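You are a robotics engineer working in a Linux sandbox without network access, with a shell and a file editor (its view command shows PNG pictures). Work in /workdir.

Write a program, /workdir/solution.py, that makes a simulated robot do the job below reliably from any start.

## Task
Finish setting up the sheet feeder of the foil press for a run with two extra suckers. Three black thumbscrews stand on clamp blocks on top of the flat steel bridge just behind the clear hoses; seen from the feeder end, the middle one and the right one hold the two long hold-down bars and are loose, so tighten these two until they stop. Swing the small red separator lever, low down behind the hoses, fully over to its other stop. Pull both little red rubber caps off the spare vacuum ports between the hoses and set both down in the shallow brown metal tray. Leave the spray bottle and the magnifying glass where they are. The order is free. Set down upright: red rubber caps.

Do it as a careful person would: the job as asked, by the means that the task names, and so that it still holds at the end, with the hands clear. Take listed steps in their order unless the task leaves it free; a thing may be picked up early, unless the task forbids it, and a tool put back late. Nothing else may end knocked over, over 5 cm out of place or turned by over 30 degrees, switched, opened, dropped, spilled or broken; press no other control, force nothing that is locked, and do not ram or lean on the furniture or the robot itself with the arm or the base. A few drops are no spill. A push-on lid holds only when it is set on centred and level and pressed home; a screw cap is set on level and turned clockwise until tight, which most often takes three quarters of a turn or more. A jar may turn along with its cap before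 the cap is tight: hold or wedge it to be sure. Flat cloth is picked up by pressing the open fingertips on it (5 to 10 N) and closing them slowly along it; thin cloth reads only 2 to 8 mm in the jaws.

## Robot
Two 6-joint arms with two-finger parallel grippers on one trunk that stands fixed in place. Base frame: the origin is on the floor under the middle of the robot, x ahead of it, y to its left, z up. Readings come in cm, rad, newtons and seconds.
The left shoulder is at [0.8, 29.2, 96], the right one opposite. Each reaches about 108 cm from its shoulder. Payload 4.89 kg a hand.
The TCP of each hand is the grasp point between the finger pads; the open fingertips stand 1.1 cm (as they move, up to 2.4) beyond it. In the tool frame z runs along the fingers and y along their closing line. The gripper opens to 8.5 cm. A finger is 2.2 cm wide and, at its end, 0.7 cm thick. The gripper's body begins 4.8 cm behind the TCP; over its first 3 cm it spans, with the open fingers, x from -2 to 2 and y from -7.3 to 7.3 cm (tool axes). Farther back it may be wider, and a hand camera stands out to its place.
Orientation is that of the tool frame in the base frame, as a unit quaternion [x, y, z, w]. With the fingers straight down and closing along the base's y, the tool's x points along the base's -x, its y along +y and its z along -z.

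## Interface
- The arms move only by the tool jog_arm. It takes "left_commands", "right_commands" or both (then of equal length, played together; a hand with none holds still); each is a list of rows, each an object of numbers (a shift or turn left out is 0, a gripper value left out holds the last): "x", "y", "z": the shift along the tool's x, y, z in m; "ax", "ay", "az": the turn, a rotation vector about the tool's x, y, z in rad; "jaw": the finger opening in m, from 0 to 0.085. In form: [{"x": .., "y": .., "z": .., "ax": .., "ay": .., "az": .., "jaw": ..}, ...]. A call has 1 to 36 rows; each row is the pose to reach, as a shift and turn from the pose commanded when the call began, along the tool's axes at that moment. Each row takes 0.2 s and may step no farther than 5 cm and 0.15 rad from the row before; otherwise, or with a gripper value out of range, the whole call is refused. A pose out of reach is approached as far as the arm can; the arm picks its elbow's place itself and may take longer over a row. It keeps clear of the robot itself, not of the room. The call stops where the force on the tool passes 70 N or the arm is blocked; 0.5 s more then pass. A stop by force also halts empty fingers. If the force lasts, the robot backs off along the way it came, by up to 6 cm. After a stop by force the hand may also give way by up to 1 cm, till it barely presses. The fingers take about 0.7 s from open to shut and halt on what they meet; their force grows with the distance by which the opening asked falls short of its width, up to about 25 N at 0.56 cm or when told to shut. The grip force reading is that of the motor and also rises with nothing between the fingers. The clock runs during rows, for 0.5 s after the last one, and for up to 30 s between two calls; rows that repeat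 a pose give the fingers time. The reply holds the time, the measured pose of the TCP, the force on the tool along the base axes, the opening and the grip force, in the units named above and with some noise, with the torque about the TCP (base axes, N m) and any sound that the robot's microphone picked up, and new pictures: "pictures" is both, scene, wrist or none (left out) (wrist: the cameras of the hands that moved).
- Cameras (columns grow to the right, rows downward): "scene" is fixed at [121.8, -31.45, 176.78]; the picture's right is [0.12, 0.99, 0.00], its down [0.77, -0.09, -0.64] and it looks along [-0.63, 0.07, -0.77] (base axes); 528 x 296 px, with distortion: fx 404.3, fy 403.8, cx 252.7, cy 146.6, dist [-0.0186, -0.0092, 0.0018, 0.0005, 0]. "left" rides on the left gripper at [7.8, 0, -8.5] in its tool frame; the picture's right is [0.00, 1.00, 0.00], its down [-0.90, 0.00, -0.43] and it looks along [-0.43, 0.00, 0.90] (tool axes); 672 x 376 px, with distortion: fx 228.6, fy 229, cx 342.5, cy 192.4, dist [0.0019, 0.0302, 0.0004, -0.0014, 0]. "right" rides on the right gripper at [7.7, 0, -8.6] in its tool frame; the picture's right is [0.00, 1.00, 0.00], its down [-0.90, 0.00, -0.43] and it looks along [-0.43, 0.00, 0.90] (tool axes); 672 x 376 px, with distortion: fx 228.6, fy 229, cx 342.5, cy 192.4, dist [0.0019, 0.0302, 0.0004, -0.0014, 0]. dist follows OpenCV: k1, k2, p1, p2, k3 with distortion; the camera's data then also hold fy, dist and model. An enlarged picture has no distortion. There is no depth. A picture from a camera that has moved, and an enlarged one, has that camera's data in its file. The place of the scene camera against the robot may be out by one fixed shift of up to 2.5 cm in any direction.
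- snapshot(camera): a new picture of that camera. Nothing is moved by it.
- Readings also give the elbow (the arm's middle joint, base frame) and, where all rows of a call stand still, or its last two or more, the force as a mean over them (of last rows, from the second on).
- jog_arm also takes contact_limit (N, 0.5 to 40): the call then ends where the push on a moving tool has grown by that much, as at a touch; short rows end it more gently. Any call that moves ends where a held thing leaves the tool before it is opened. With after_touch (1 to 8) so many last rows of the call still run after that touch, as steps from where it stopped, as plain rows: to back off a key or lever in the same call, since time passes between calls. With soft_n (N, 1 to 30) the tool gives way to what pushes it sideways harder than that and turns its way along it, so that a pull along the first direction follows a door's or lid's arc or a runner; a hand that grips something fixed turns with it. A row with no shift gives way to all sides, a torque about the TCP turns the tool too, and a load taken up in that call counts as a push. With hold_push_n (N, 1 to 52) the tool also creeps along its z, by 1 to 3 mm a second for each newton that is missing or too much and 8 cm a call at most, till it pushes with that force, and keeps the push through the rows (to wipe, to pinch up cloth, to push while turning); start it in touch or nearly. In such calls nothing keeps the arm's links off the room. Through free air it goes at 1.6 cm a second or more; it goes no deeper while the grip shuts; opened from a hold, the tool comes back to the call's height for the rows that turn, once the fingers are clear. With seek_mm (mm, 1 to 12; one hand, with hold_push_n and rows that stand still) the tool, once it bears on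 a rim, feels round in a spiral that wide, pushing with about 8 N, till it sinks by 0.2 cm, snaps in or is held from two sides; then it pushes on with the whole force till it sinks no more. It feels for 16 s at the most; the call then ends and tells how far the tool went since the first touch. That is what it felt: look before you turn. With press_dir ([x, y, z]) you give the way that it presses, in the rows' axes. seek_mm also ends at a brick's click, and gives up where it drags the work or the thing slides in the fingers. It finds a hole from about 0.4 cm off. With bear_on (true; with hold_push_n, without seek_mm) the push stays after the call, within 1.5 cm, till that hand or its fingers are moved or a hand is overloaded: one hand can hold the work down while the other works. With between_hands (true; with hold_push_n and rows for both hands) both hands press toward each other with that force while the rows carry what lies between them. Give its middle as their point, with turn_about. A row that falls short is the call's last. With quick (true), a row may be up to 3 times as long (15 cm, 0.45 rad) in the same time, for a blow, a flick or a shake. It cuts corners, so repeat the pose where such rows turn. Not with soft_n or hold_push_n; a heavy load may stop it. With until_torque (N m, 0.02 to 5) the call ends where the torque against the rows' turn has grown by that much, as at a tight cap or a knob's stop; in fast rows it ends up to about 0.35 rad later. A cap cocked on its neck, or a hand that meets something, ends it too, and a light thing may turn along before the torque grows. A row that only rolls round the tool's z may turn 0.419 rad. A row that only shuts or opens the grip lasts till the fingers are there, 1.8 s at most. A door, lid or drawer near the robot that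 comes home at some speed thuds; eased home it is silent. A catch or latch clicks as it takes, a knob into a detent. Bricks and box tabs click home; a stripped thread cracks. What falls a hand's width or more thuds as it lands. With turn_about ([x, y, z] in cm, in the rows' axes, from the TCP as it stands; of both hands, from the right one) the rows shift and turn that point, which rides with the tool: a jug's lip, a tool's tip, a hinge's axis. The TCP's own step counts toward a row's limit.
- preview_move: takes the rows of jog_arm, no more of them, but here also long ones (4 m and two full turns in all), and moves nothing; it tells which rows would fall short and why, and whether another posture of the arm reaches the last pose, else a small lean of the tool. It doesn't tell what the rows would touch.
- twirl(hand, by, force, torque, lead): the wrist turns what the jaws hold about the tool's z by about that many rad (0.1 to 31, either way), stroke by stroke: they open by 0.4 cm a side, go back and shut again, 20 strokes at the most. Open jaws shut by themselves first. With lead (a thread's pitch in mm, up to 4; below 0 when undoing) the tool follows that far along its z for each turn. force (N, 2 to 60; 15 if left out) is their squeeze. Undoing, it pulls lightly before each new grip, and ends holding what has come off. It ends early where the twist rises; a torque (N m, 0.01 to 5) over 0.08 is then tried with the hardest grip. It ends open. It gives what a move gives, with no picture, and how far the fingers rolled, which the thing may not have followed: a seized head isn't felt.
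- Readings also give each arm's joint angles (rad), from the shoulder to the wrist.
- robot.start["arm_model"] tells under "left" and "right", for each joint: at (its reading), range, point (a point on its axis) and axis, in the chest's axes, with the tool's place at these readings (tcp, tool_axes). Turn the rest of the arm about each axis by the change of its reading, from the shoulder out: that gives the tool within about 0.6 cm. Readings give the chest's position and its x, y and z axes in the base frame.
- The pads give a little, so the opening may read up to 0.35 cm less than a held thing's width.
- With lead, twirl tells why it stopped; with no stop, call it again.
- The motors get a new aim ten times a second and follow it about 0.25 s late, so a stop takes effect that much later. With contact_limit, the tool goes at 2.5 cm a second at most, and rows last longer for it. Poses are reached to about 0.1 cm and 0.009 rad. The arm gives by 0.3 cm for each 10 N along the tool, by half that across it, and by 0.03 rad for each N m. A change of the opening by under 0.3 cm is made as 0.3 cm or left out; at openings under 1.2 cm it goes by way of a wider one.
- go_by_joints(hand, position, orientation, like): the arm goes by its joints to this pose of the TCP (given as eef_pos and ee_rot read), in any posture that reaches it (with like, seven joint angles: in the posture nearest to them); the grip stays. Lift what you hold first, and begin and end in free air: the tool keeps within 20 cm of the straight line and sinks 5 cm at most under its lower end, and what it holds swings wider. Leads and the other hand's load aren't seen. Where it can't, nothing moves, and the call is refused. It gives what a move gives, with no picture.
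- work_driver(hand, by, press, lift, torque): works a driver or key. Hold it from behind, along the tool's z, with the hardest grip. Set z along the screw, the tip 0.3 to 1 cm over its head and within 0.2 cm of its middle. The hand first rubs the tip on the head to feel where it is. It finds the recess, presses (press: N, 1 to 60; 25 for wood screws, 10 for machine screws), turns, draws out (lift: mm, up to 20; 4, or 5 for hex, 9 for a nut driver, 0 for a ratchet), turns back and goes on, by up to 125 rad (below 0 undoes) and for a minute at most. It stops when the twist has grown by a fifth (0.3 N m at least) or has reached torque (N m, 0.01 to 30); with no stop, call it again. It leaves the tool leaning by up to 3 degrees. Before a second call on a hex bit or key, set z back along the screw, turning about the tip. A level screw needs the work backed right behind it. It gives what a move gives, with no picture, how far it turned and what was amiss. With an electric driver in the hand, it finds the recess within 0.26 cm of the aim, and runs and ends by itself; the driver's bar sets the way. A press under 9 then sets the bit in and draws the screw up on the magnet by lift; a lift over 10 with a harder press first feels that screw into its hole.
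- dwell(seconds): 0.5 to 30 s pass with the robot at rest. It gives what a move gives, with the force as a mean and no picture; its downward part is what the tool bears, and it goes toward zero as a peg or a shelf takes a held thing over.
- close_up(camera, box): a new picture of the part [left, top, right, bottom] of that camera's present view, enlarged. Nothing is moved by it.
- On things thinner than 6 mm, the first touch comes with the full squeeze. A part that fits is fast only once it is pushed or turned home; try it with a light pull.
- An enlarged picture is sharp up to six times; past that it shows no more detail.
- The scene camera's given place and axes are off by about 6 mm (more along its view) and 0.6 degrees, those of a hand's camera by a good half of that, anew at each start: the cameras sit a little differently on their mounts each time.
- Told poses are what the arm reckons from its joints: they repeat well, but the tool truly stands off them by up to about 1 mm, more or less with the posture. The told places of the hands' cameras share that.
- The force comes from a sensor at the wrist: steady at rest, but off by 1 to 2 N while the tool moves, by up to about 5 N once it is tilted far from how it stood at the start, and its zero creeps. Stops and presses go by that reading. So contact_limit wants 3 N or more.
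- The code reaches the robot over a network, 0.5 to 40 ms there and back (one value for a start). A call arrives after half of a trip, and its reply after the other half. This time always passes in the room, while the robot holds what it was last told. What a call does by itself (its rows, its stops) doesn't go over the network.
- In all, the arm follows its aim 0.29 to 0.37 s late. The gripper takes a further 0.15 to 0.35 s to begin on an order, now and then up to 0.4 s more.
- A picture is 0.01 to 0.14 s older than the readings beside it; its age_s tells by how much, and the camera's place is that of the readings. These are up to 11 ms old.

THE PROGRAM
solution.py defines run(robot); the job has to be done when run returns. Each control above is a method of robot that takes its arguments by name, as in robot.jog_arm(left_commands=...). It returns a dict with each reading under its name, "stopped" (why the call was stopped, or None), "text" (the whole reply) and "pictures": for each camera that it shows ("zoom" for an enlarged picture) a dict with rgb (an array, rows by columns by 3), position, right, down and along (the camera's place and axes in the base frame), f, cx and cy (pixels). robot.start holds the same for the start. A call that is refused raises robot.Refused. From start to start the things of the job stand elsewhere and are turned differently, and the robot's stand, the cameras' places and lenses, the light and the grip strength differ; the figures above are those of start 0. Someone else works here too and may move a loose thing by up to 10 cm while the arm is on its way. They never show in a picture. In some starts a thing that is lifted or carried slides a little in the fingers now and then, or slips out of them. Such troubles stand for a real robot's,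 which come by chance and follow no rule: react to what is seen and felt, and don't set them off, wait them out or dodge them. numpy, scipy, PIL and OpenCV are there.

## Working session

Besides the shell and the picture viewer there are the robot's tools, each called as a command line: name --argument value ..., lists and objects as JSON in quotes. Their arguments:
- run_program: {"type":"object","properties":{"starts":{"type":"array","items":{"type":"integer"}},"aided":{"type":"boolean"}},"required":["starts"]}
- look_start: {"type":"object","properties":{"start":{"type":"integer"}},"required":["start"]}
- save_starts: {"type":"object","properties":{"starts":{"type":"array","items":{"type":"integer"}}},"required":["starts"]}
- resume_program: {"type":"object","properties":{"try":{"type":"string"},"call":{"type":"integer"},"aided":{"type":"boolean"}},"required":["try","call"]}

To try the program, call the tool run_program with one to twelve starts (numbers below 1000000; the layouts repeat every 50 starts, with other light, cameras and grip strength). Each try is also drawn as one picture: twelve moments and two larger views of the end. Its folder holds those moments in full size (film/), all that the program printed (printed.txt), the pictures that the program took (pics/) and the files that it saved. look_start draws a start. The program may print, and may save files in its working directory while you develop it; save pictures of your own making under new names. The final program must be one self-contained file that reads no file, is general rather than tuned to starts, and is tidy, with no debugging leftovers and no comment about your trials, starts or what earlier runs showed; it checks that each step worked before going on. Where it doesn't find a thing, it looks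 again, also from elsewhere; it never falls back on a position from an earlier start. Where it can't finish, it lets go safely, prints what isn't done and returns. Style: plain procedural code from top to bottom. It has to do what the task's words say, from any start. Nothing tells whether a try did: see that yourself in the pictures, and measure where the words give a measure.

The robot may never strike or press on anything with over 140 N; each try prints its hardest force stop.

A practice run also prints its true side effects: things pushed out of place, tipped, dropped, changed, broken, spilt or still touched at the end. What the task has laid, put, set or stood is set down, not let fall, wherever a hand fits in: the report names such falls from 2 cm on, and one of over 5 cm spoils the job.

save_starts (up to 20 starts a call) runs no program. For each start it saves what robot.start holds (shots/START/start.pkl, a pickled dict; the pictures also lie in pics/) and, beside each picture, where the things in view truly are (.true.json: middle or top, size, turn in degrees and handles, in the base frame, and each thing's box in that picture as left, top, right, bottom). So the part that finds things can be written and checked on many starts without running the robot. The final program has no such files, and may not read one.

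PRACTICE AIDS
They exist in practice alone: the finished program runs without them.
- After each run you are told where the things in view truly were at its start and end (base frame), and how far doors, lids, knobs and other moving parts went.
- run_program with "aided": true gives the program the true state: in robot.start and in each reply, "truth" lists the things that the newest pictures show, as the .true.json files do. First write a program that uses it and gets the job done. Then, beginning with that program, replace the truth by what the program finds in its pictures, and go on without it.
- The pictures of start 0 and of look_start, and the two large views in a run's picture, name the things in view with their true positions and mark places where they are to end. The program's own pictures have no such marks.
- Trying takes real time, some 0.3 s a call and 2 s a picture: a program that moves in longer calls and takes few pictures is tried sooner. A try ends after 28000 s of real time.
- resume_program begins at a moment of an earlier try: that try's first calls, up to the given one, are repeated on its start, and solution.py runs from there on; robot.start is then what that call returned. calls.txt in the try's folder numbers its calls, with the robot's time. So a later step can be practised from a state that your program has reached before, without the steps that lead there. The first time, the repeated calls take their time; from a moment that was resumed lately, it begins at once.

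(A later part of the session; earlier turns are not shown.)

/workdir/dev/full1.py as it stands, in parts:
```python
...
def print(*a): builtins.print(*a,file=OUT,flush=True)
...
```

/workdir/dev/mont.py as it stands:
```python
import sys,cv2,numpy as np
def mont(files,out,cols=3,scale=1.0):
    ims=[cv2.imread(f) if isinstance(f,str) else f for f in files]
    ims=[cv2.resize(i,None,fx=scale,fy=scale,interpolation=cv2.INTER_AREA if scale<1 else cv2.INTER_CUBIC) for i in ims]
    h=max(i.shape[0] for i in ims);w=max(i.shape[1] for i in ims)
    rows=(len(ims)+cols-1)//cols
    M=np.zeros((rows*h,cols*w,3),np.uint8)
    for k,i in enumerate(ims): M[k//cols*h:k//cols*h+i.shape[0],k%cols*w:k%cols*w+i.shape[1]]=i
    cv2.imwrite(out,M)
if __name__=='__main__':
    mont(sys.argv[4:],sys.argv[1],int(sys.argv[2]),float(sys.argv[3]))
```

View /tmp/m.png

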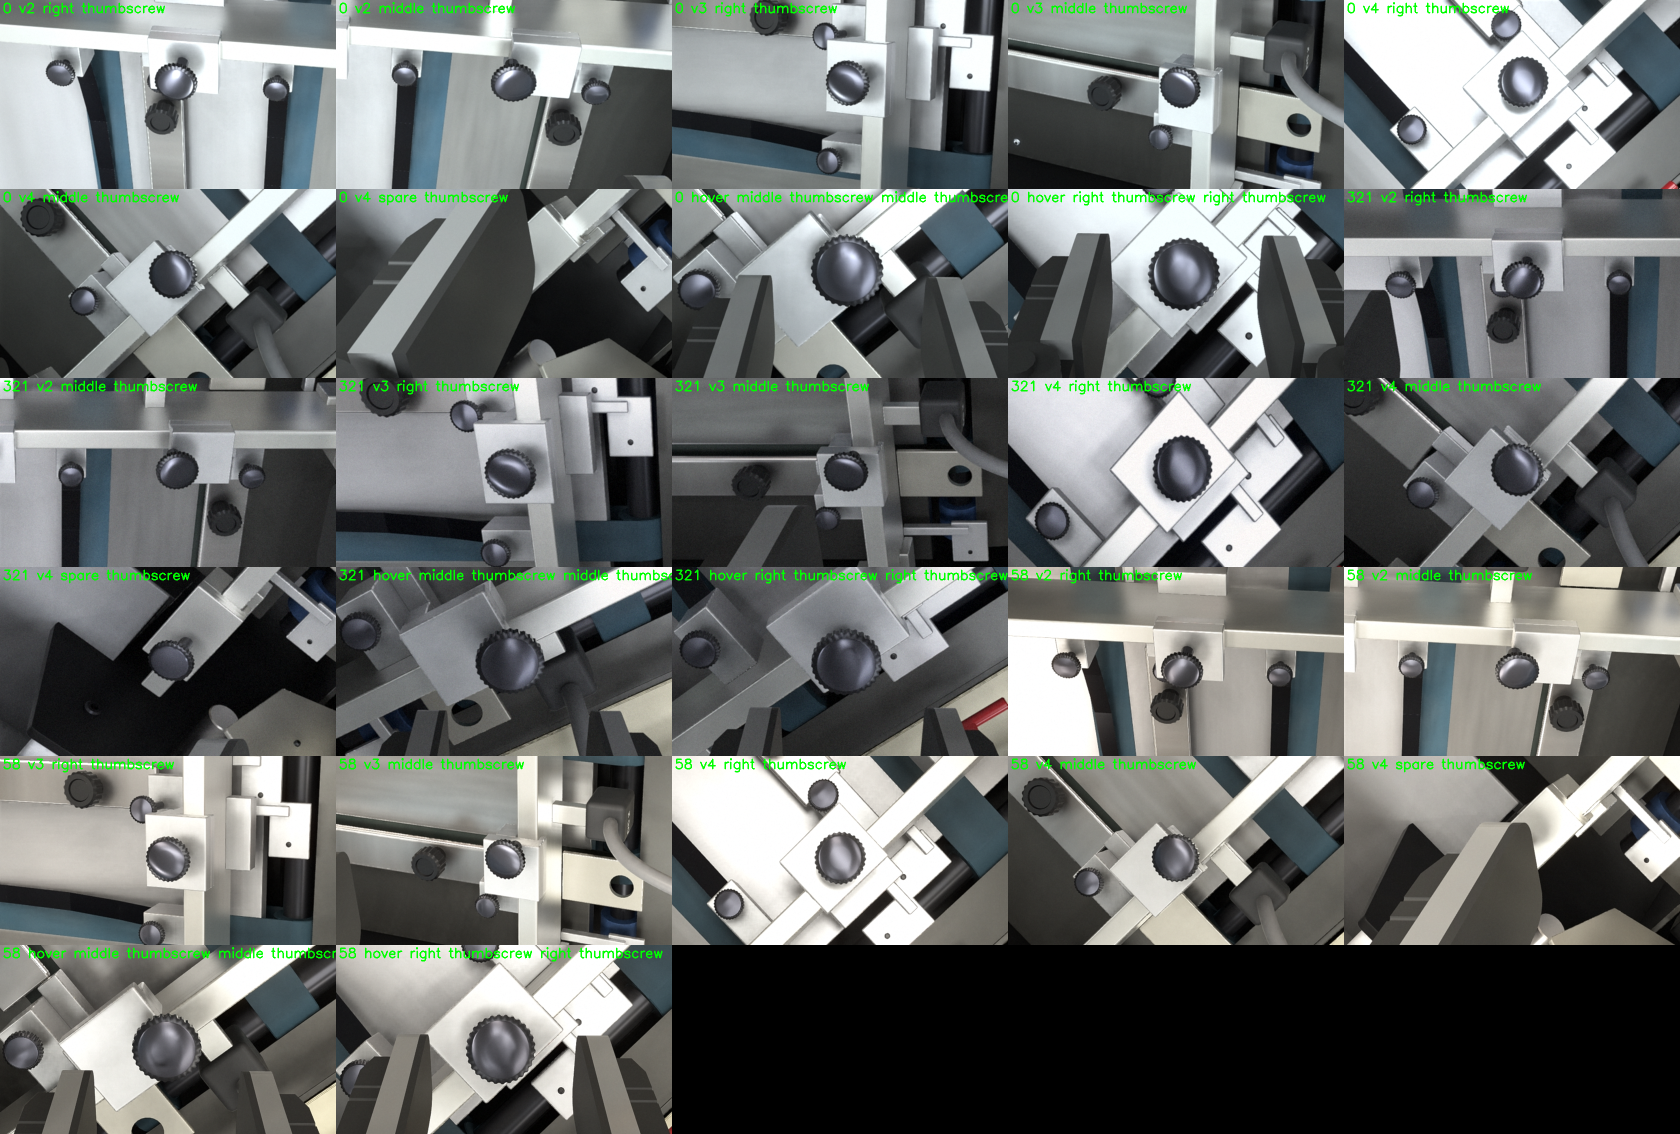

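```bash
cd /workdir; ls; ls dev; cat dev/full1.py
```

```text
dev
pics
runs
shots
solution.py
start0
clear.py
creep.py
data.py
e1.py
e2.py
e3.py
e4.py
e5.py
e6.py
full1.py
kin.py
lib0.py
lib1.py
model.py
mont.py
over.py
p1.py
p2.py
s1.py
s1f.py
s2.py
s3.py
s4.py
s5.py
t2.py
tab.py
tab2.py
tri.py
v1.py
import pickle
import cv2
import numpy as np
from scipy.spatial.transform import Rotation
np.set_printoptions(suppress=True,precision=2)
LAYOUT = {
    'right thumbscrew': (0.0, 0.0, 97.15),
    'middle thumbscrew': (0.0, 10.5, 97.1),
    'spare thumbscrew': (0.1, 22.7, 97.25),
    'lever': (-8.6, -0.7, 91.1),
    'right cap': (-15.6, 4.75, 98.2),
    'left cap': (-15.6, 11.9, 98.2),
}
DOWN = np.diag([-1.0, 1.0, -1.0])
UP = np.array([0.0, 0.0, 1.0])
job = {}
OUT=open('log.txt','w')
import builtins
def print(*a): builtins.print(*a,file=OUT,flush=True)
KEEP=[];LOG=[]
def turn(axis, degrees):
    return Rotation.from_euler(axis, degrees, degrees=True).as_matrix()
def facing(heading, pitch=0.0):
    return turn('z', heading) @ turn('y', -pitch) @ DOWN
def to_base(point):
    return job['origin'] + np.asarray(point, float) @ job['axes'].T
def to_press(point):
    return (np.asarray(point, float) - job['origin']) @ job['axes']
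def tool_pose(hand='left'):
    reply = job['reply']
    return np.array(reply[hand + '_eef_pos'], float), Rotation.from_quat(reply[hand + '_ee_rot']).as_matrix()
def spare_reach(position, axes):
    wrist = position - 24.2 * axes[:, 2] - to_press(job['shoulder'])
    bearing = np.arctan2(wrist[1], wrist[0]) + np.arcsin(min(1.0, 13.4 / np.hypot(*wrist[:2])))
    across = np.array([-np.sin(bearing), np.cos(bearing), 0.0])
    link = np.cross(across, axes[:, 2])
    link *= np.sign(link[:2] @ wrist[:2]) / np.linalg.norm(link)
    return 81.7 - np.linalg.norm(wrist - 10.0 * link + 13.4 * across)
def bearing_of(point):
    way = np.asarray(point, float) - to_press(job['shoulder'])
    return np.degrees(np.arctan2(way[1], way[0]))
def leaned(point, axes, offset=(0.0, 0.0, 0.0)):
    outward = turn('z', bearing_of(point))
    for lean in np.arange(0.0, 70.0, 0.5):
        tool = outward @ turn('y', -lean) @ outward.T @ axes
        position = np.asarray(point, float) - tool @ offset
        if spare_reach(position, tool) > 0.6:
            break
    return position, tool
def move(poses, step=4.0, swing=0.13, jaw=None, hand='left', tag='', **options):
    path = [job['aim'].get(hand) or tool_pose(hand)]
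    for position, axes in poses:
        start, start_axes = path[-1]
        shift = to_base(position) - start
        twist = Rotation.from_matrix(start_axes.T @ job['axes'] @ axes).as_rotvec()
        count = int(max(np.linalg.norm(shift) / step, np.linalg.norm(twist) / swing)) + 1
        for share in np.arange(1, count + 1) / count:
            path.append((start + share * shift, start_axes @ Rotation.from_rotvec(share * twist).as_matrix()))
    LOG.append((tag,hand,path,jaw or job['reply'][hand+'_grip_width']))
    for first in range(0, len(path) - 1, 36):
        (start, start_axes), *part = path[first:first + 37]
        rows = []
        for position, axes in part:
            values = np.r_[(position - start) @ start_axes / 100, Rotation.from_matrix(start_axes.T @ axes).as_rotvec()]
            rows.append(dict(zip(('x', 'y', 'z', 'ax', 'ay', 'az'), values.tolist())))
            if jaw is not None:
                rows[-1]['jaw'] = jaw / 100
        job['reply'] = job['robot'].jog_arm(**{hand + '_commands': rows}, **options)
        arrived = not job['reply']['stopped'] and 'out of reach' not in job['reply']['text']
        job['aim'][hand] = part[-1] if arrived else None
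        if not arrived:
            report(tag,hand,path[-1])
            return False
    report(tag,hand,path[-1])
    return True
def report(tag,hand='left',goal=None):
    r=job['reply'];q,Q=tool_pose(hand); p,R=goal or (q,Q); F=job['axes']
    extra=[l[:60] for l in r['text'].split('\n') if not l.startswith(('time_s','left_','right_','chest','left joints','right joints','pictures'))]
    print(f"{tag:8s}t{r['time_s']} at",to_press(q),'err',F.T@(q-p),'F',np.round(F.T@r[hand+'_force'],1),'T',F.T@r[hand+'_torque'],'w',r[hand+'_grip_width'],r[hand+'_finger_force'],*extra)
def grip(width):
    job['reply'] = job['robot'].jog_arm(left_commands=[{'jaw': width / 100}] * 2)
    report('grip')
    return job['reply']['left_grip_width']
def show(r,*names):
    for t in r.get('truth') or []:
        if any(n in t['name'] for n in names) and 'centre' in t:
            print('      *',t['name'],np.round(to_press(t['centre']),1),{k:t[k] for k in('tilt','now','yaw') if k in t})
def look(tag,*zooms,names=()):
    robot=job['robot']
    job['reply']=r=robot.jog_arm(left_commands=[{}],pictures='wrist'); job['aim']['left']=None
    pic=r['pictures']['left']; KEEP.append((tag,None,pic,tool_pose(),r['truth'],r['left_grip_width'])); show(r,*names)
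    for name,q,half in zooms:
        d=to_base(q)-pic['position']; z=d@pic['along']
        u=pic['cx']+pic['f']*(d@pic['right'])/z; v=pic['cy']+pic['f']*(d@pic['down'])/z; w=max(pic['f']*half/z,32)
        b=[max(0,u-w),max(0,v-w),min(672,u+w),min(376,v+w)]
        try: KEEP.append((tag,name,robot.close_up(camera='left',box=[int(x) for x in b])['pictures']['zoom'],tool_pose(),None,r['left_grip_width']))
        except robot.Refused as e: print(tag,name,e)
    return r
def Z(*names): return [(n,np.array(LAYOUT[n])+[0,0,2.5*(n=='lever')],4 if n=='lever' else 3) for n in names]
def tighten(name):
    head=np.array(LAYOUT[name]); start=bearing_of(head)-5
    def hold(angle,pitch,lift=0):
        axes=facing(start-angle,pitch)@turn('z',180)
        return head-1.6*axes[:,2]+lift*UP,axes
    pitch=next(p for p in range(46) if min(spare_reach(*hold(a,p,l)) for a,l in((0,2),(35,0),(35,2)))>0.5)
    print(name,'pitch',pitch)
    move([leaned(*hold(10,pitch,5))],jaw=3.4,step=2,tag='hover')
    look('hover '+name,*Z(name))
    move([hold(0,pitch,2),hold(0,pitch)],step=0.5,contact_limit=8,tag='at')
    stops=0
    for stroke in range(6):
        grip(0)
        free=move([hold(a,pitch) for a in range(5,36,5)],swing=0.03,until_torque=0.2,tag='turn')
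        if not free:
            y=job['axes'].T@tool_pose()[1][:,1]; y0=hold(0,pitch)[1][:,1]
            got=np.degrees(np.arctan2(y0[1]*y[0]-y0[0]*y[1],y0[:2]@y[:2]))
            move([hold(got+7,pitch)]*2,swing=0.04,tag=f'nudge{got:.0f}')
        show(job['robot'].snapshot(camera='left'),'left bar' if 'middle' in name else 'right bar')
        grip(3.4)
        move([hold(0,pitch)],tag='back')
        stops=0 if free else stops+1
        if stops==2: break
    move([hold(0,pitch,2),leaned(*hold(10,pitch,5))],step=2,tag='up')
def lever():
    piv=np.array(LAYOUT['lever'])
    def P(a,up=0,dx=0):
        R=turn('y',14-17*a/40)@turn('x',-10-4*a/40)@facing(90)
        return leaned(piv+turn('y',a)@[-.15,0,3.8]+[dx,0,up],R,(0,1.0,2.4))
    move([leaned([-1,-1,103],facing(95))],step=2,tag='in',jaw=2)
    move([P(25,4)],step=1,tag='in')
    look('lever near',*Z('lever'))
    move([P(0,1.8,-.5),P(0,0,-.5)],step=.5,contact_limit=8,tag='at')
    move([P(a) for a in range(0,55,5)],step=.15,contact_limit=4,tag='push')
    move([P(38,0,-.3),P(38,2.5,-.3),P(25,4.5)],step=1,tag='off')
    look('lever done',*Z('lever'),names=['lever'])
    move([leaned([-1,-1,103],facing(95)),leaned([1,-1,108],facing(100)),leaned([-1,0,116],facing(100)),leaned([-10,0,118],facing(90))],step=2,tag='out')
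def cap_hold(centre,axes):
    tool=axes@facing(0,42)
    return centre+axes@[-0.3,0,-0.5]-tool@[1.1,0,2.4],tool
def tray_truth(r):
    for t in r['truth']:
        if t['name']=='shallow parts tray' and 'top' in t: job['tray']=to_press(t['top'])
def look_tray(tag):
    move([leaned(job['tray']+[0,6,14],facing(-75,20))],tag='tray')
    r=look(tag,('tray',job['tray'],10),names=['cap','parts tray','bottle','glass']); tray_truth(r)
def cap(name,yaw,side):
    c=np.array(LAYOUT[name]); A=turn('y',-21)@turn('z',yaw); p,R=cap_hold(c,A); back=-(A@facing(0,60))[:,2]
    move([(p+7*back+[0,0,6],R),(p+7*back+[0,0,2],R),(p+4*back,R)],jaw=1.8,step=2.5,tag='pre')
    look('pre '+name,*Z(name))
    move([(p,R)],step=.4,contact_limit=12,tag='at')
    grip(0)
    p1=p+1.6*A[:,2]
    move([(p1,R)],step=.2,tag='pull')
    out=p1+5*back*[1,1,0]
    move([(out,R)],step=1,tag='out')
    look('held '+name,('held',c+out-p,2),names=['cap'])
    move([(out+[-2,-1,9],R)],tag='lift',step=2.5)
    look_tray('carry '+name)
    t=job['tray']+[side*2,1,0.72]
    hd=next(h for h in range(-90,-30,3) if spare_reach(*cap_hold(t+4*UP,turn('z',h)))>0.6); print('heading',hd)
    q,Q=cap_hold(t,turn('z',hd))
    move([leaned(q+6*UP,Q),(q+1.5*UP,Q)],step=2,tag='over')
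    look('over '+name,('held',t+1.5*UP,2),names=['cap','parts tray'])
    move([(q-.6*UP,Q)],step=.1,contact_limit=3,tag='down')
    grip(2.0)
    move([(q+3*UP,Q)],step=1,tag='up')
    look('set '+name,('set',t,3),names=['cap'])
    move([leaned(q+6*UP,Q)],tag='up')
    look_tray('after '+name)
def run(robot):
    job.update(robot=robot,reply=robot.start,aim={},origin=np.zeros(3),axes=np.eye(3))
    job['shoulder']=np.array(robot.start['arm_model']['left']['point'][0])+robot.start['chest position']
    T={t['name']:t for t in robot.start['truth']}
    for hand in('right','left'):
        p,R=tool_pose(hand); move([(np.r_[p[:2],138],R)],hand=hand)
    move([([32,-42,138],DOWN)],hand='right')
    for p,hd in (([45,30,138],0),([38,55,138],45)):
        move([leaned(p,facing(hd))],tag='survey'); r=look('survey'); T.update({t['name']:t for t in r['truth']})
    a=np.array(T['near right bar thumbscrew']['pivot'][:2]);b=np.array(T['near left bar thumbscrew']['pivot'][:2])
    y=(b-a); yaw=np.degrees(np.arctan2(-y[0],y[1])); yaw=round(yaw/5)*5
    job['origin']=np.r_[a,0]; job['axes']=turn('z',yaw); job['tray']=np.array([-30.6,-21.5,99.4])
    try:
        move([leaned([-24,4,128],facing(0))],tag='v0'); look('v0')
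        move([leaned([-25,8,111],facing(0,40))],tag='v5'); look('v5',*Z('right cap','left cap'))
        move([leaned([-22,6,118],facing(0,10)),leaned([-12,5,118],facing(0))],tag='v2'); look('v2',*Z('right cap','lever','right thumbscrew','middle thumbscrew'))
        move([leaned([-10,0,118],facing(90))],tag='v3'); look('v3',*Z('right cap','lever','right thumbscrew','middle thumbscrew'))
        move([leaned([-5,7,117],facing(135))],tag='v4'); look('v4',*Z('right cap','lever','right thumbscrew','middle thumbscrew','spare thumbscrew'))
        move([leaned([1,9,112],facing(135))],tag='in',jaw=3.4)
        tighten('middle thumbscrew'); tighten('right thumbscrew'); lever()
        grip(8.5); look('v3b',*Z('lever'))
        move([leaned([-20,3,118],facing(45)),leaned([-25,6,116],facing(0,30))],tag='toc',jaw=1.8)
        cap('right cap',0,1)
        move([leaned([-27,4,114],facing(0,35))],tag='toc')
        cap('left cap',20,-1)
        move([leaned([-32,0,128],facing(-30))],tag='end')
    finally:
        pickle.dump((KEEP,job['origin'],yaw,LOG),open('keep.pkl','wb'))
```

```bash
cd /workdir/dev; cat p1.py; echo ------; cat p2.py; echo ------; cat data.py; echo -----; cat v1.py; ls ../runs
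```

```text
from data import *
from kin import rz
def project(pic,P):
    d=P-pic['position']; z=np.maximum(d@pic['along'],1e-3); x=d@pic['right']/z; y=d@pic['down']/z
    k1,k2,p1,p2,k3=pic.get('dist',np.zeros(5)); r=x*x+y*y; g=1+k1*r+k2*r*r+k3*r**3
    return np.stack([pic['cx']+pic['f']*(x*g+2*p1*x*y+p2*(r+2*x*x)),pic['cy']+pic.get('fy',pic['f'])*(y*g+p1*(r+2*y*y)+2*p2*x*y)],-1)
if __name__=='__main__':
    ims=[]
    for s,(K,o,yaw,LOG) in runs():
        print(s,{k:v for k,v in K[0][2].items() if k in('f','cx','cy','dist')}, K[0][2]['rgb'].shape, (K[0][2]['position']-K[0][3][0])@K[0][3][1], K[0][2]['along']@K[0][3][1], {k:v for k,v in K[4][2].items() if k not in('rgb','position','right','down')},K[3][2]['along'])
        if s not in('0','54','203'): continue
        for i in (0,2):
          for z in (87,99):
            X,Y=np.meshgrid(np.arange(30,-50,-.2),np.arange(55,-35,-.2),indexing='ij'); P=np.stack([X,Y,X*0+z],-1)@rz(yaw).T+o
            uv=project(K[i][2],P).astype(np.float32); im=cv2.remap(K[i][2]['rgb'][:,:,::-1],uv[...,0],uv[...,1],cv2.INTER_LINEAR)
            for x in range(-40,30,10): cv2.putText(im,str(x),(0,(30-x)*5),0,.4,(0,0,255)); im[(30-x)*5,::6]=(0,0,255)
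            for y in range(-30,55,10): cv2.putText(im,str(y),((55-y)*5,10),0,.4,(0,0,255)); im[::6,(55-y)*5]=(0,0,255)
            ims.append(im)
    mont(ims,'/tmp/m.png',4)
------
from p1 import *
import time
# x from, x to, y from, y to, height, look
PATCHES=[(-30.2,-19,-8.8,19.9,87,'cream'),
(-37,-32.5,-14,26,87,'dark'),(-32,-21,-14,-10.3,87,'dark'),(-32,-21,22,26,87,'dark'),
(-36,-3,30.3,35,98.8,'light'),(-36,-22,25.5,28.8,98.8,'dark'),(-20,-6,-24,-18,99,'light')]
def rays(pic,uv):
    K=np.array([[pic['f'],0,pic['cx']],[0,pic.get('fy',pic['f']),pic['cy']],[0,0,1]])
    xy=cv2.undistortPoints(np.asarray(uv,float).reshape(-1,1,2),K,np.asarray(pic.get('dist',np.zeros(5)),float)).reshape(-1,2)
    return xy[:,:1]*pic['right']+xy[:,1:]*pic['down']+pic['along']
def shades(pic):
    rgb=cv2.GaussianBlur(pic['rgb'].astype(np.float32),(0,0),1.0)+4; grey=rgb.mean(2)
    light=np.tanh(2*np.log(grey/(0.45*np.percentile(grey,90))))
    yellow=(rgb[...,:2].mean(2)-rgb[...,2])/grey; yellow-=np.median(yellow)
    cream=np.minimum(light,np.clip(yellow/0.04-1,-1,1))
    v,u=np.indices(grey.shape); x=(u-pic['cx'])/pic['f']; y=(v-pic['cy'])/pic['f']
    clear=(y<0.12)|((abs(x)<0.27)&(y<0.55)); clear[[0,-1]]=False; clear[:,[0,-1]]=False
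    return {'cream':cream*clear,'light':light*clear,'dark':-light*clear}
def agreement(pic,maps,guesses):
    c,s=np.cos(np.radians(guesses[:,2:])),np.sin(np.radians(guesses[:,2:])); total=0
    for x0,x1,y0,y1,z,look in PATCHES:
        x,y=np.meshgrid(np.linspace(x0,x1,int((x1-x0)/2.5)+2),np.linspace(y0,y1,int((y1-y0)/2.5)+2)); x=x.ravel();y=y.ravel()
        P=np.stack([guesses[:,:1]+c*x-s*y,guesses[:,1:2]+s*x+c*y,0*c*x+z],-1)
        uv=project(pic,P).clip(-5,5000).astype(np.float32)
        total=total+cv2.remap(maps[look],uv[...,0],uv[...,1],cv2.INTER_LINEAR).mean(1)*(3 if look=='cream' else 1)
    return total/(len(PATCHES)+2)
def match(pic):
    maps=shades(pic); v,u=np.nonzero(maps['cream']>0.5)
    if len(u)<50: return -1,None
    d=rays(pic,np.c_[u,v]); d=d[d[:,2]<-0.3]; P=pic['position']+d*((87-pic['position'][2])/d[:,2:])
    spots=np.unique(np.round(P[:,:2]/3),axis=0)[:500]*3
    G=np.vstack([np.c_[spots-rz(a)[:2,:2]@[-25,5.5],np.full(len(spots),a)] for a in range(-180,180,6)])
    best=G[np.argmax(agreement(pic,maps,G))]
    grid=np.stack(np.meshgrid(*[np.arange(-3,4)]*3),-1).reshape(-1,3)
    for step in (1,.5,.25):
        G=best+grid*[step,step,2*step]; sc=agreement(pic,maps,G); best=G[np.argmax(sc)]
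    return sc.max(),best
if __name__=='__main__':
    for s,(K,o,yaw,LOG) in runs():
        out=[];t=time.time()
        for k in K[:3]:
            sc,b=match(k[2]); out.append(f'{sc:.2f} {None if b is None else b-[o[0],o[1],yaw]}')
        print(s,yaw,*out,round(time.time()-t,1),sep=' | ')
    from tab2 import *
    for s in range(40):
        st=pickle.load(open(f'/workdir/shots/{s}/start.pkl','rb')); a,yaw,R=frame(things(s)); out=[]
        for h in('left','right'):
            sc,b=match(st['pictures'][h]); out.append(f'{sc:.2f} {None if b is None else np.round(b-[a[0],a[1],yaw],1)}')
        print(s,*out,sep=' | ',end=' || ' if s%2==0 else '\n')
------
import pickle,glob,numpy as np,cv2,sys
from mont import mont
np.set_printoptions(precision=2,suppress=True,linewidth=200)
def runs(pat='01[01]_*'):
    for d in sorted(glob.glob('/workdir/runs/'+pat)):
        yield d.split('start')[-1],pickle.load(open(d+'/keep.pkl','rb'))
if __name__=='__main__':
    tag,name,cols,scale=sys.argv[1],sys.argv[2],int(sys.argv[3]),float(sys.argv[4]); ims=[]
    for s,(K,o,yaw,LOG) in runs():
        ims+=[k[2]['rgb'][:,:,::-1] for k in K if k[0]==tag and str(k[1])==name]
    mont(ims,'/tmp/m.png',cols,scale)
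-----
from data import *
ims=[]
for s,(K,o,yaw,LOG) in runs():
    if s not in sys.argv[1].split(','): continue
    for k in K:
        if k[1] and any(w in k[1] for w in sys.argv[2].split(',')):
            im=np.ascontiguousarray(k[2]['rgb'][:,:,::-1]); cv2.putText(im,f'{s} {k[0]} {k[1]}',(5,25),0,.9,(0,255,0),2); ims.append(im)
mont(ims,'/tmp/m.png',int(sys.argv[3]),float(sys.argv[4]))
002_start1
004_start0
005_start1
006_start1
007_start10
008_start0
008_start1
009_start1
010_start0
010_start54
011_start109
011_start156
011_start203
011_start267
011_start321
011_start388
011_start419
011_start58
```

```bash
cd /workdir/dev; cat model.py; echo -----; cat clear.py; echo ----; cat ../runs/011_start321/log.txt | cut -c1-200 | tail -60
```

```text
import numpy as np
HOSES={
'M':[(-14.7,8.9,97),(-15.7,8.9,100.6),(-16.3,8.2,104),(-16.4,7.3,107.6),(-14.6,6.4,110),(-12.4,6.0,108.4),(-11.2,6.7,103.5),(-11.2,7.1,99.4),(-12,6.5,94.5)],
'L':[(-15,15.3,97),(-16.4,14.9,101),(-16.7,15.7,106.4),(-14.6,17.3,108.8),(-12.3,18.8,106.4),(-11.7,19,101.4),(-11.5,18.4,96.7),(-12,16.5,93.5)],
'R':[(-14.7,1.3,97),(-15.9,1.3,102.4),(-15.8,-0.3,106.2),(-14.3,-3.7,107.5),(-12.7,-7.1,105.3),(-11.9,-7,101.7),(-11.8,-5.6,97),(-12.3,-4.2,94)],
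'V':[(-14.5,-2.4,96),(-14.3,-7,97.5),(-13.4,-12.6,102.4),(-10.5,-18,106.5),(-6.7,-22,105),(-4.7,-22.6,97.7)],
'C':[(-4.8,9.8,93.3),(-6.9,10.3,96.1),(-11.3,10.6,98.4),(-14.05,11.3,99.35),(-16.1,12.2,100.05),(-17.8,13.2,100.5),(-19,14.5,100.6),(-19.6,16.5,100.5),(-19.3,22,100.3),(-15.2,29.5,100.2),(-7.2,33.8,100.1)]}
-----
from kin import *
from model import HOSES
def dense(H,step=0.6):
    H=np.array(H,float); return np.vstack([np.linspace(a,b,max(2,int(np.linalg.norm(b-a)/step)+1)) for a,b in zip(H[:-1],H[1:])])
def boxpts(lo,hi,step=0.6):
    g=[np.linspace(a,b,max(2,int((b-a)/step)+1)) for a,b in zip(lo,hi)]; P=np.array(np.meshgrid(*g)).reshape(3,-1).T
    return P[((P==lo)|(P==hi)).any(1)&(P[:,2]>hi[2]-2)]
OBS={k:(dense(v),{'V':1.0,'C':0.42}.get(k,0.68)) for k,v in HOSES.items()}
OBS['block']=(boxpts((-17.9,6.2,95),(-13.3,8.4,97.5)),0)
OBS['screw']=(np.array([[-15.3,7.05,97.6]]),0.6)
OBS['rod']=(dense([(-17,-10,95.9),(-17,24,95.9)]),0.6)
OBS['mani']=(dense([(-14.5,-2,96),(-14.5,16.5,96)]),0.9)
OBS['bridge']=(boxpts((-1.2,-15,90),(-0.1,28,94.6)),0)
OBS['clampR']=(boxpts((-1.6,-1.6,93),(1.7,2.4,95.4)),0)
OBS['clampL']=(boxpts((-1.6,10.2,93),(1.7,13.6,95.4)),0)
OBS['knobR']=(np.array([[0,0,96.6]]),1.1)
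OBS['knobL']=(np.array([[0,10.5,96.6]]),1.1)
OBS['lhouse']=(boxpts((-39,29.5,90),(0,53,98.8),2),0)
OBS['console']=(np.array(np.meshgrid(np.arange(-3,30,2.),[27.,40],np.arange(100,135,2.))).reshape(3,-1).T,0)
def parts(w):
    B=[]
    for s in(1,-1):
        for y0,y1,x,z0,z1 in ((0,.8,1.1,-1.3,2.4),(0,1.5,1.4,-2.4,-1.2),(0,2.4,1.4,-2.9,-1.6),(0,3.2,1.5,-4,-2.6),(0,4.2,1.7,-5.2,-3.8)):
            a,b=sorted((s*(w/2+y0),s*(w/2+y1))); B.append(('finger',(-x,a,z0),(x,b,z1)))
    B+=[('knuckle',(-1.7,-6.4,-7.3),(1.7,6.4,-5)),('palm',(-2.1,-4.3,-10),(2.1,4.3,-4.8)),('plug',(-6,-1.7,-11.5),(-3.6,1.7,-7.3)),('cam',(3,-1.6,-10.8),(9.5,1.6,-7))]
    return B
def seg(P,a,b):
    t=np.clip((P-a)@(b-a)/((b-a)@(b-a)),0,1); return np.linalg.norm(P-a-t[:,None]*(b-a),axis=1)
def hand_clear(p,R,w,skip=()):
    out={}
    for k,(P,r) in OBS.items():
        if k in skip: continue
        X=(P-p)@R
        for n,lo,hi in parts(w):
            q=np.abs(X-(np.add(lo,hi))/2)-(np.subtract(hi,lo))/2; d=(np.linalg.norm(np.maximum(q,0),axis=1)+np.minimum(q.max(1),0)).min()-r
            out[k,n]=min(d,out.get((k,n),99))
        q=np.c_[np.hypot(X[:,0],X[:,1])-4.1,np.abs(X[:,2]+19.7)-10.3]; out[k,'base']=(np.linalg.norm(np.maximum(q,0),axis=1)+np.minimum(q.max(1),0)).min()-r
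    return out
def arm_clear(arm,q,o,F):
    x,Q,P,A=arm.fk(q); P=(P-o)@F; A=A@F; x=F.T@(x-o); z=(F.T@Q)[:,2]; Wc=x-24.2*z
    u=(P[4]-P[3])/np.linalg.norm(P[4]-P[3]); v=(Wc-P[4])/10
    caps={'fore':(P[2],P[3],4.2),'elbow':(P[2]-u*1,P[2]+u*15,6),'w1':(P[3]-u*2,P[4],4.2),'w2':(P[4]-v*2.5,Wc,4.2)}
    return {(k,n):seg(Pt,a,b).min()-r-rr for k,(Pt,r) in OBS.items() for n,(a,b,rr) in caps.items()}
def worst(d,n=2): return [(k,round(float(v),2)) for k,v in sorted(d.items(),key=lambda x:x[1])[:n]]
def tilted(az,th,roll): return rz(az)@ry(-th)@rz(roll)@DOWN
OBS['bottle']=(np.array(np.meshgrid(np.arange(-56,-34,2.),np.arange(-52,-19,2.),[115.])).reshape(3,-1).T,0)
----
tray    t148.1 at [-30.6  -15.54 113.39] err [ 0.   -0.04 -0.01] F [-0.5  1.1 -0.2] T [-0.13 -0.06  0.02] w 0.0 30.0 heard: thud, thud stopped in row 12 (left hand): the held thing left the tool;
      * right red port cap [-35.9 -16.6  71.7] {'tilt': 96, 'yaw': -133.0}
      * left red port cap [-15.6  12.   98.2] {'tilt': 21, 'yaw': -46.0}
      * spray bottle [-45.6 -31.  101.5] {'tilt': 0, 'yaw': 76.0}
      * magnifying glass [-44.1 -75.5  88.9] {'tilt': 0, 'yaw': 15.0}
      * shallow parts tray [-30.6 -21.4  99.7] {'tilt': 1, 'yaw': -45.0}
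      * spray bottle trigger [-48.8 -33.  110.5] {'now': -0.0}
heading -90
over    t151.2 at [-28.56 -19.34 103.67] err [ 0.06 -0.    0.03] F [-1.1  0.4  0.1] T [-0.   -0.07  0.15] w 0.0 30.1
      * right red port cap [-35.9 -16.6  71.7] {'tilt': 96, 'yaw': -133.0}
      * left red port cap [-15.6  12.   98.2] {'tilt': 21, 'yaw': -46.0}
      * shallow parts tray [-30.6 -21.4  99.7] {'tilt': 1, 'yaw': -45.0}
down    t156.7 at [-28.64 -19.33 102.05] err [-0.02  0.    0.51] F [-0.5  0.2  0.6] T [0.01 0.01 0.06] w 0.0 31.7 stopped in row 20 (left hand): the force on the tool changed
grip    t158.4 at [-28.64 -19.32 102.07] err [0. 0. 0.] F [-0.9  0.5  1. ] T [ 0.03 -0.03  0.11] w 2.0 0.2
up      t160.0 at [-28.63 -19.3  105.13] err [-0.01  0.04 -0.01] F [-0.9  0.1 -0.8] T [-0.04 -0.05  0.09] w 2.0 0.0
      * right red port cap [-35.9 -16.6  71.7] {'tilt': 96, 'yaw': -133.0}
      * left red port cap [-15.6  12.   98.2] {'tilt': 21, 'yaw': -46.0}
up      t161.9 at [-28.64 -19.37 108.09] err [-0.03 -0.03 -0.05] F [-1.1  0.4 -0.3] T [-0.01 -0.06  0.1 ] w 2.0 0.1
tray    t163.4 at [-30.67 -15.45 113.4 ] err [-0.05 -0.02  0.  ] F [-0.4 -0.1 -0.1] T [ 0.05 -0.04  0.02] w 2.0 0.2
      * right red port cap [-35.9 -16.6  71.7] {'tilt': 96, 'yaw': -133.0}
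      * left red port cap [-15.6  12.   98.2] {'tilt': 21, 'yaw': -46.0}
      * spray bottle [-45.6 -31.  101.5] {'tilt': 0, 'yaw': 76.0}
      * magnifying glass [-44.1 -75.5  88.9] {'tilt': 0, 'yaw': 15.0}
      * shallow parts tray [-31.2 -21.4  99.7] {'tilt': 1, 'yaw': -44.0}
      * spray bottle trigger [-48.8 -33.  110.5] {'now': -0.0}
toc     t167.3 at [-26.98   3.95 114.07] err [ 0.02 -0.05  0.07] F [-0.8  0.9  0. ] T [-0.16 -0.13 -0.12] w 2.0 0.2
pre     t169.9 at [-21.09  10.32 100.43] err [-0.05 -0.02  0.01] F [-0.1  1.1 -0.1] T [-0.16 -0.04 -0.24] w 1.67 0.0
at      t173.8 at [-17.31  11.57  99.76] err [-0.03  0.04  0.04] F [-2.7  2.7  0.1] T [-0.11 -0.09 -0.23] w 1.64 0.2
grip    t175.7 at [-17.25  11.55  99.72] err [0. 0. 0.] F [ 0.1  0.9 -0.5] T [-0.14 -0.06 -0.31] w 1.08 39.1 heard: pop
pull    t178.2 at [-17.77  11.58 101.22] err [0.08 0.05 0.01] F [ 0.4  1.2 -1.9] T [-0.2  -0.06 -0.39] w 1.08 38.9
out     t180.0 at [-22.54  10.06 101.19] err [ 0.    0.01 -0.02] F [ 0.2  1.5 -0.1] T [-0.14 -0.01 -0.27] w 1.08 38.5
      * right red port cap [-35.9 -16.6  71.7] {'tilt': 96, 'yaw': -133.0}
      * left red port cap [-20.9  10.4  99.6] {'tilt': 21, 'yaw': -45.0}
lift    t182.5 at [-24.61   9.1  110.22] err [-0.07  0.05  0.01] F [-0.1  1.3 -0.5] T [-0.13 -0.08 -0.3 ] w 1.08 38.6
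tray    t186.0 at [-31.08 -15.44 113.47] err [ 0.11 -0.01  0.07] F [-0.3  0.   0.2] T [ 0.04 -0.01  0.03] w 1.08 38.4
      * right red port cap [-35.9 -16.6  71.7] {'tilt': 96, 'yaw': -133.0}
      * left red port cap [-31.  -15.8 111.1] {'tilt': 23, 'yaw': -137.0}
      * spray bottle [-45.6 -31.  101.5] {'tilt': 0, 'yaw': 76.0}
      * magnifying glass [-44.1 -75.5  88.9] {'tilt': 0, 'yaw': 15.0}
      * shallow parts tray [-31.2 -21.4  99.7] {'tilt': 1, 'yaw': -44.0}
      * spray bottle trigger [-48.8 -33.  110.5] {'now': -0.0}
heading -90
over    t189.1 at [-33.28 -19.4  103.64] err [-0.09 -0.07  0.  ] F [-1.   0.6  0.1] T [ 0.01 -0.05  0.12] w 1.08 38.8
      * right red port cap [-35.9 -16.6  71.7] {'tilt': 96, 'yaw': -133.0}
      * left red port cap [-33.3 -20.6 101.6] {'tilt': 2, 'yaw': -155.0}
      * shallow parts tray [-31.2 -21.4  99.7] {'tilt': 1, 'yaw': -44.0}
down    t194.1 at [-33.23 -19.33 102.32] err [-0.05  0.    0.78] F [-0.6  0.   1. ] T [ 0.04 -0.04  0.08] w 1.08 38.1 stopped in row 17 (left hand): the force on the tool changed
grip    t195.7 at [-33.23 -19.33 102.32] err [0. 0. 0.] F [-0.5  0.2  0. ] T [ 0.04 -0.01  0.07] w 2.03 0.0
up      t197.0 at [-33.16 -19.32 105.07] err [ 0.02  0.02 -0.07] F [-0.7  0.1  0. ] T [ 0.04 -0.03  0.08] w 2.03 0.1
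      * right red port cap [-35.9 -16.6  71.7] {'tilt': 96, 'yaw': -133.0}
      * left red port cap [-33.3 -20.4 100.2] {'tilt': 1, 'yaw': -155.0}
up      t198.9 at [-33.16 -19.34 108.14] err [ 0.03 -0.    0.  ] F [-0.8  0.2 -0.7] T [-0.04 -0.01  0.1 ] w 2.03 0.0
tray    t200.4 at [-31.2  -15.44 113.52] err [-0.01 -0.02  0.12] F [-0.1  0.3 -0.2] T [-0.04 -0.02  0.03] w 2.03 0.1
      * right red port cap [-35.9 -16.6  71.7] {'tilt': 96, 'yaw': -133.0}
      * left red port cap [-33.3 -20.4 100.2] {'tilt': 1, 'yaw': -155.0}
      * spray bottle [-45.6 -31.  101.5] {'tilt': 0, 'yaw': 76.0}
      * magnifying glass [-44.1 -75.5  88.9] {'tilt': 0, 'yaw': 15.0}
      * shallow parts tray [-31.2 -21.4  99.7] {'tilt': 1, 'yaw': -44.0}
      * spray bottle trigger [-48.8 -33.  110.5] {'now': -0.0}
end     t203.5 at [-31.89   0.01 127.87] err [ 0.11  0.01 -0.13] F [ 0.5  0.1 -0.1] T [0.06 0.06 0.01] w 2.03 0.0
```

```bash
cd /workdir/dev; python v1.py 0,203 thumb,lever,cap,held,set,tray 7 0.42; python -c "
from PIL import Image; print(Image.open('/tmp/m.png').size)"
```

```text
(1974, 1590)
```

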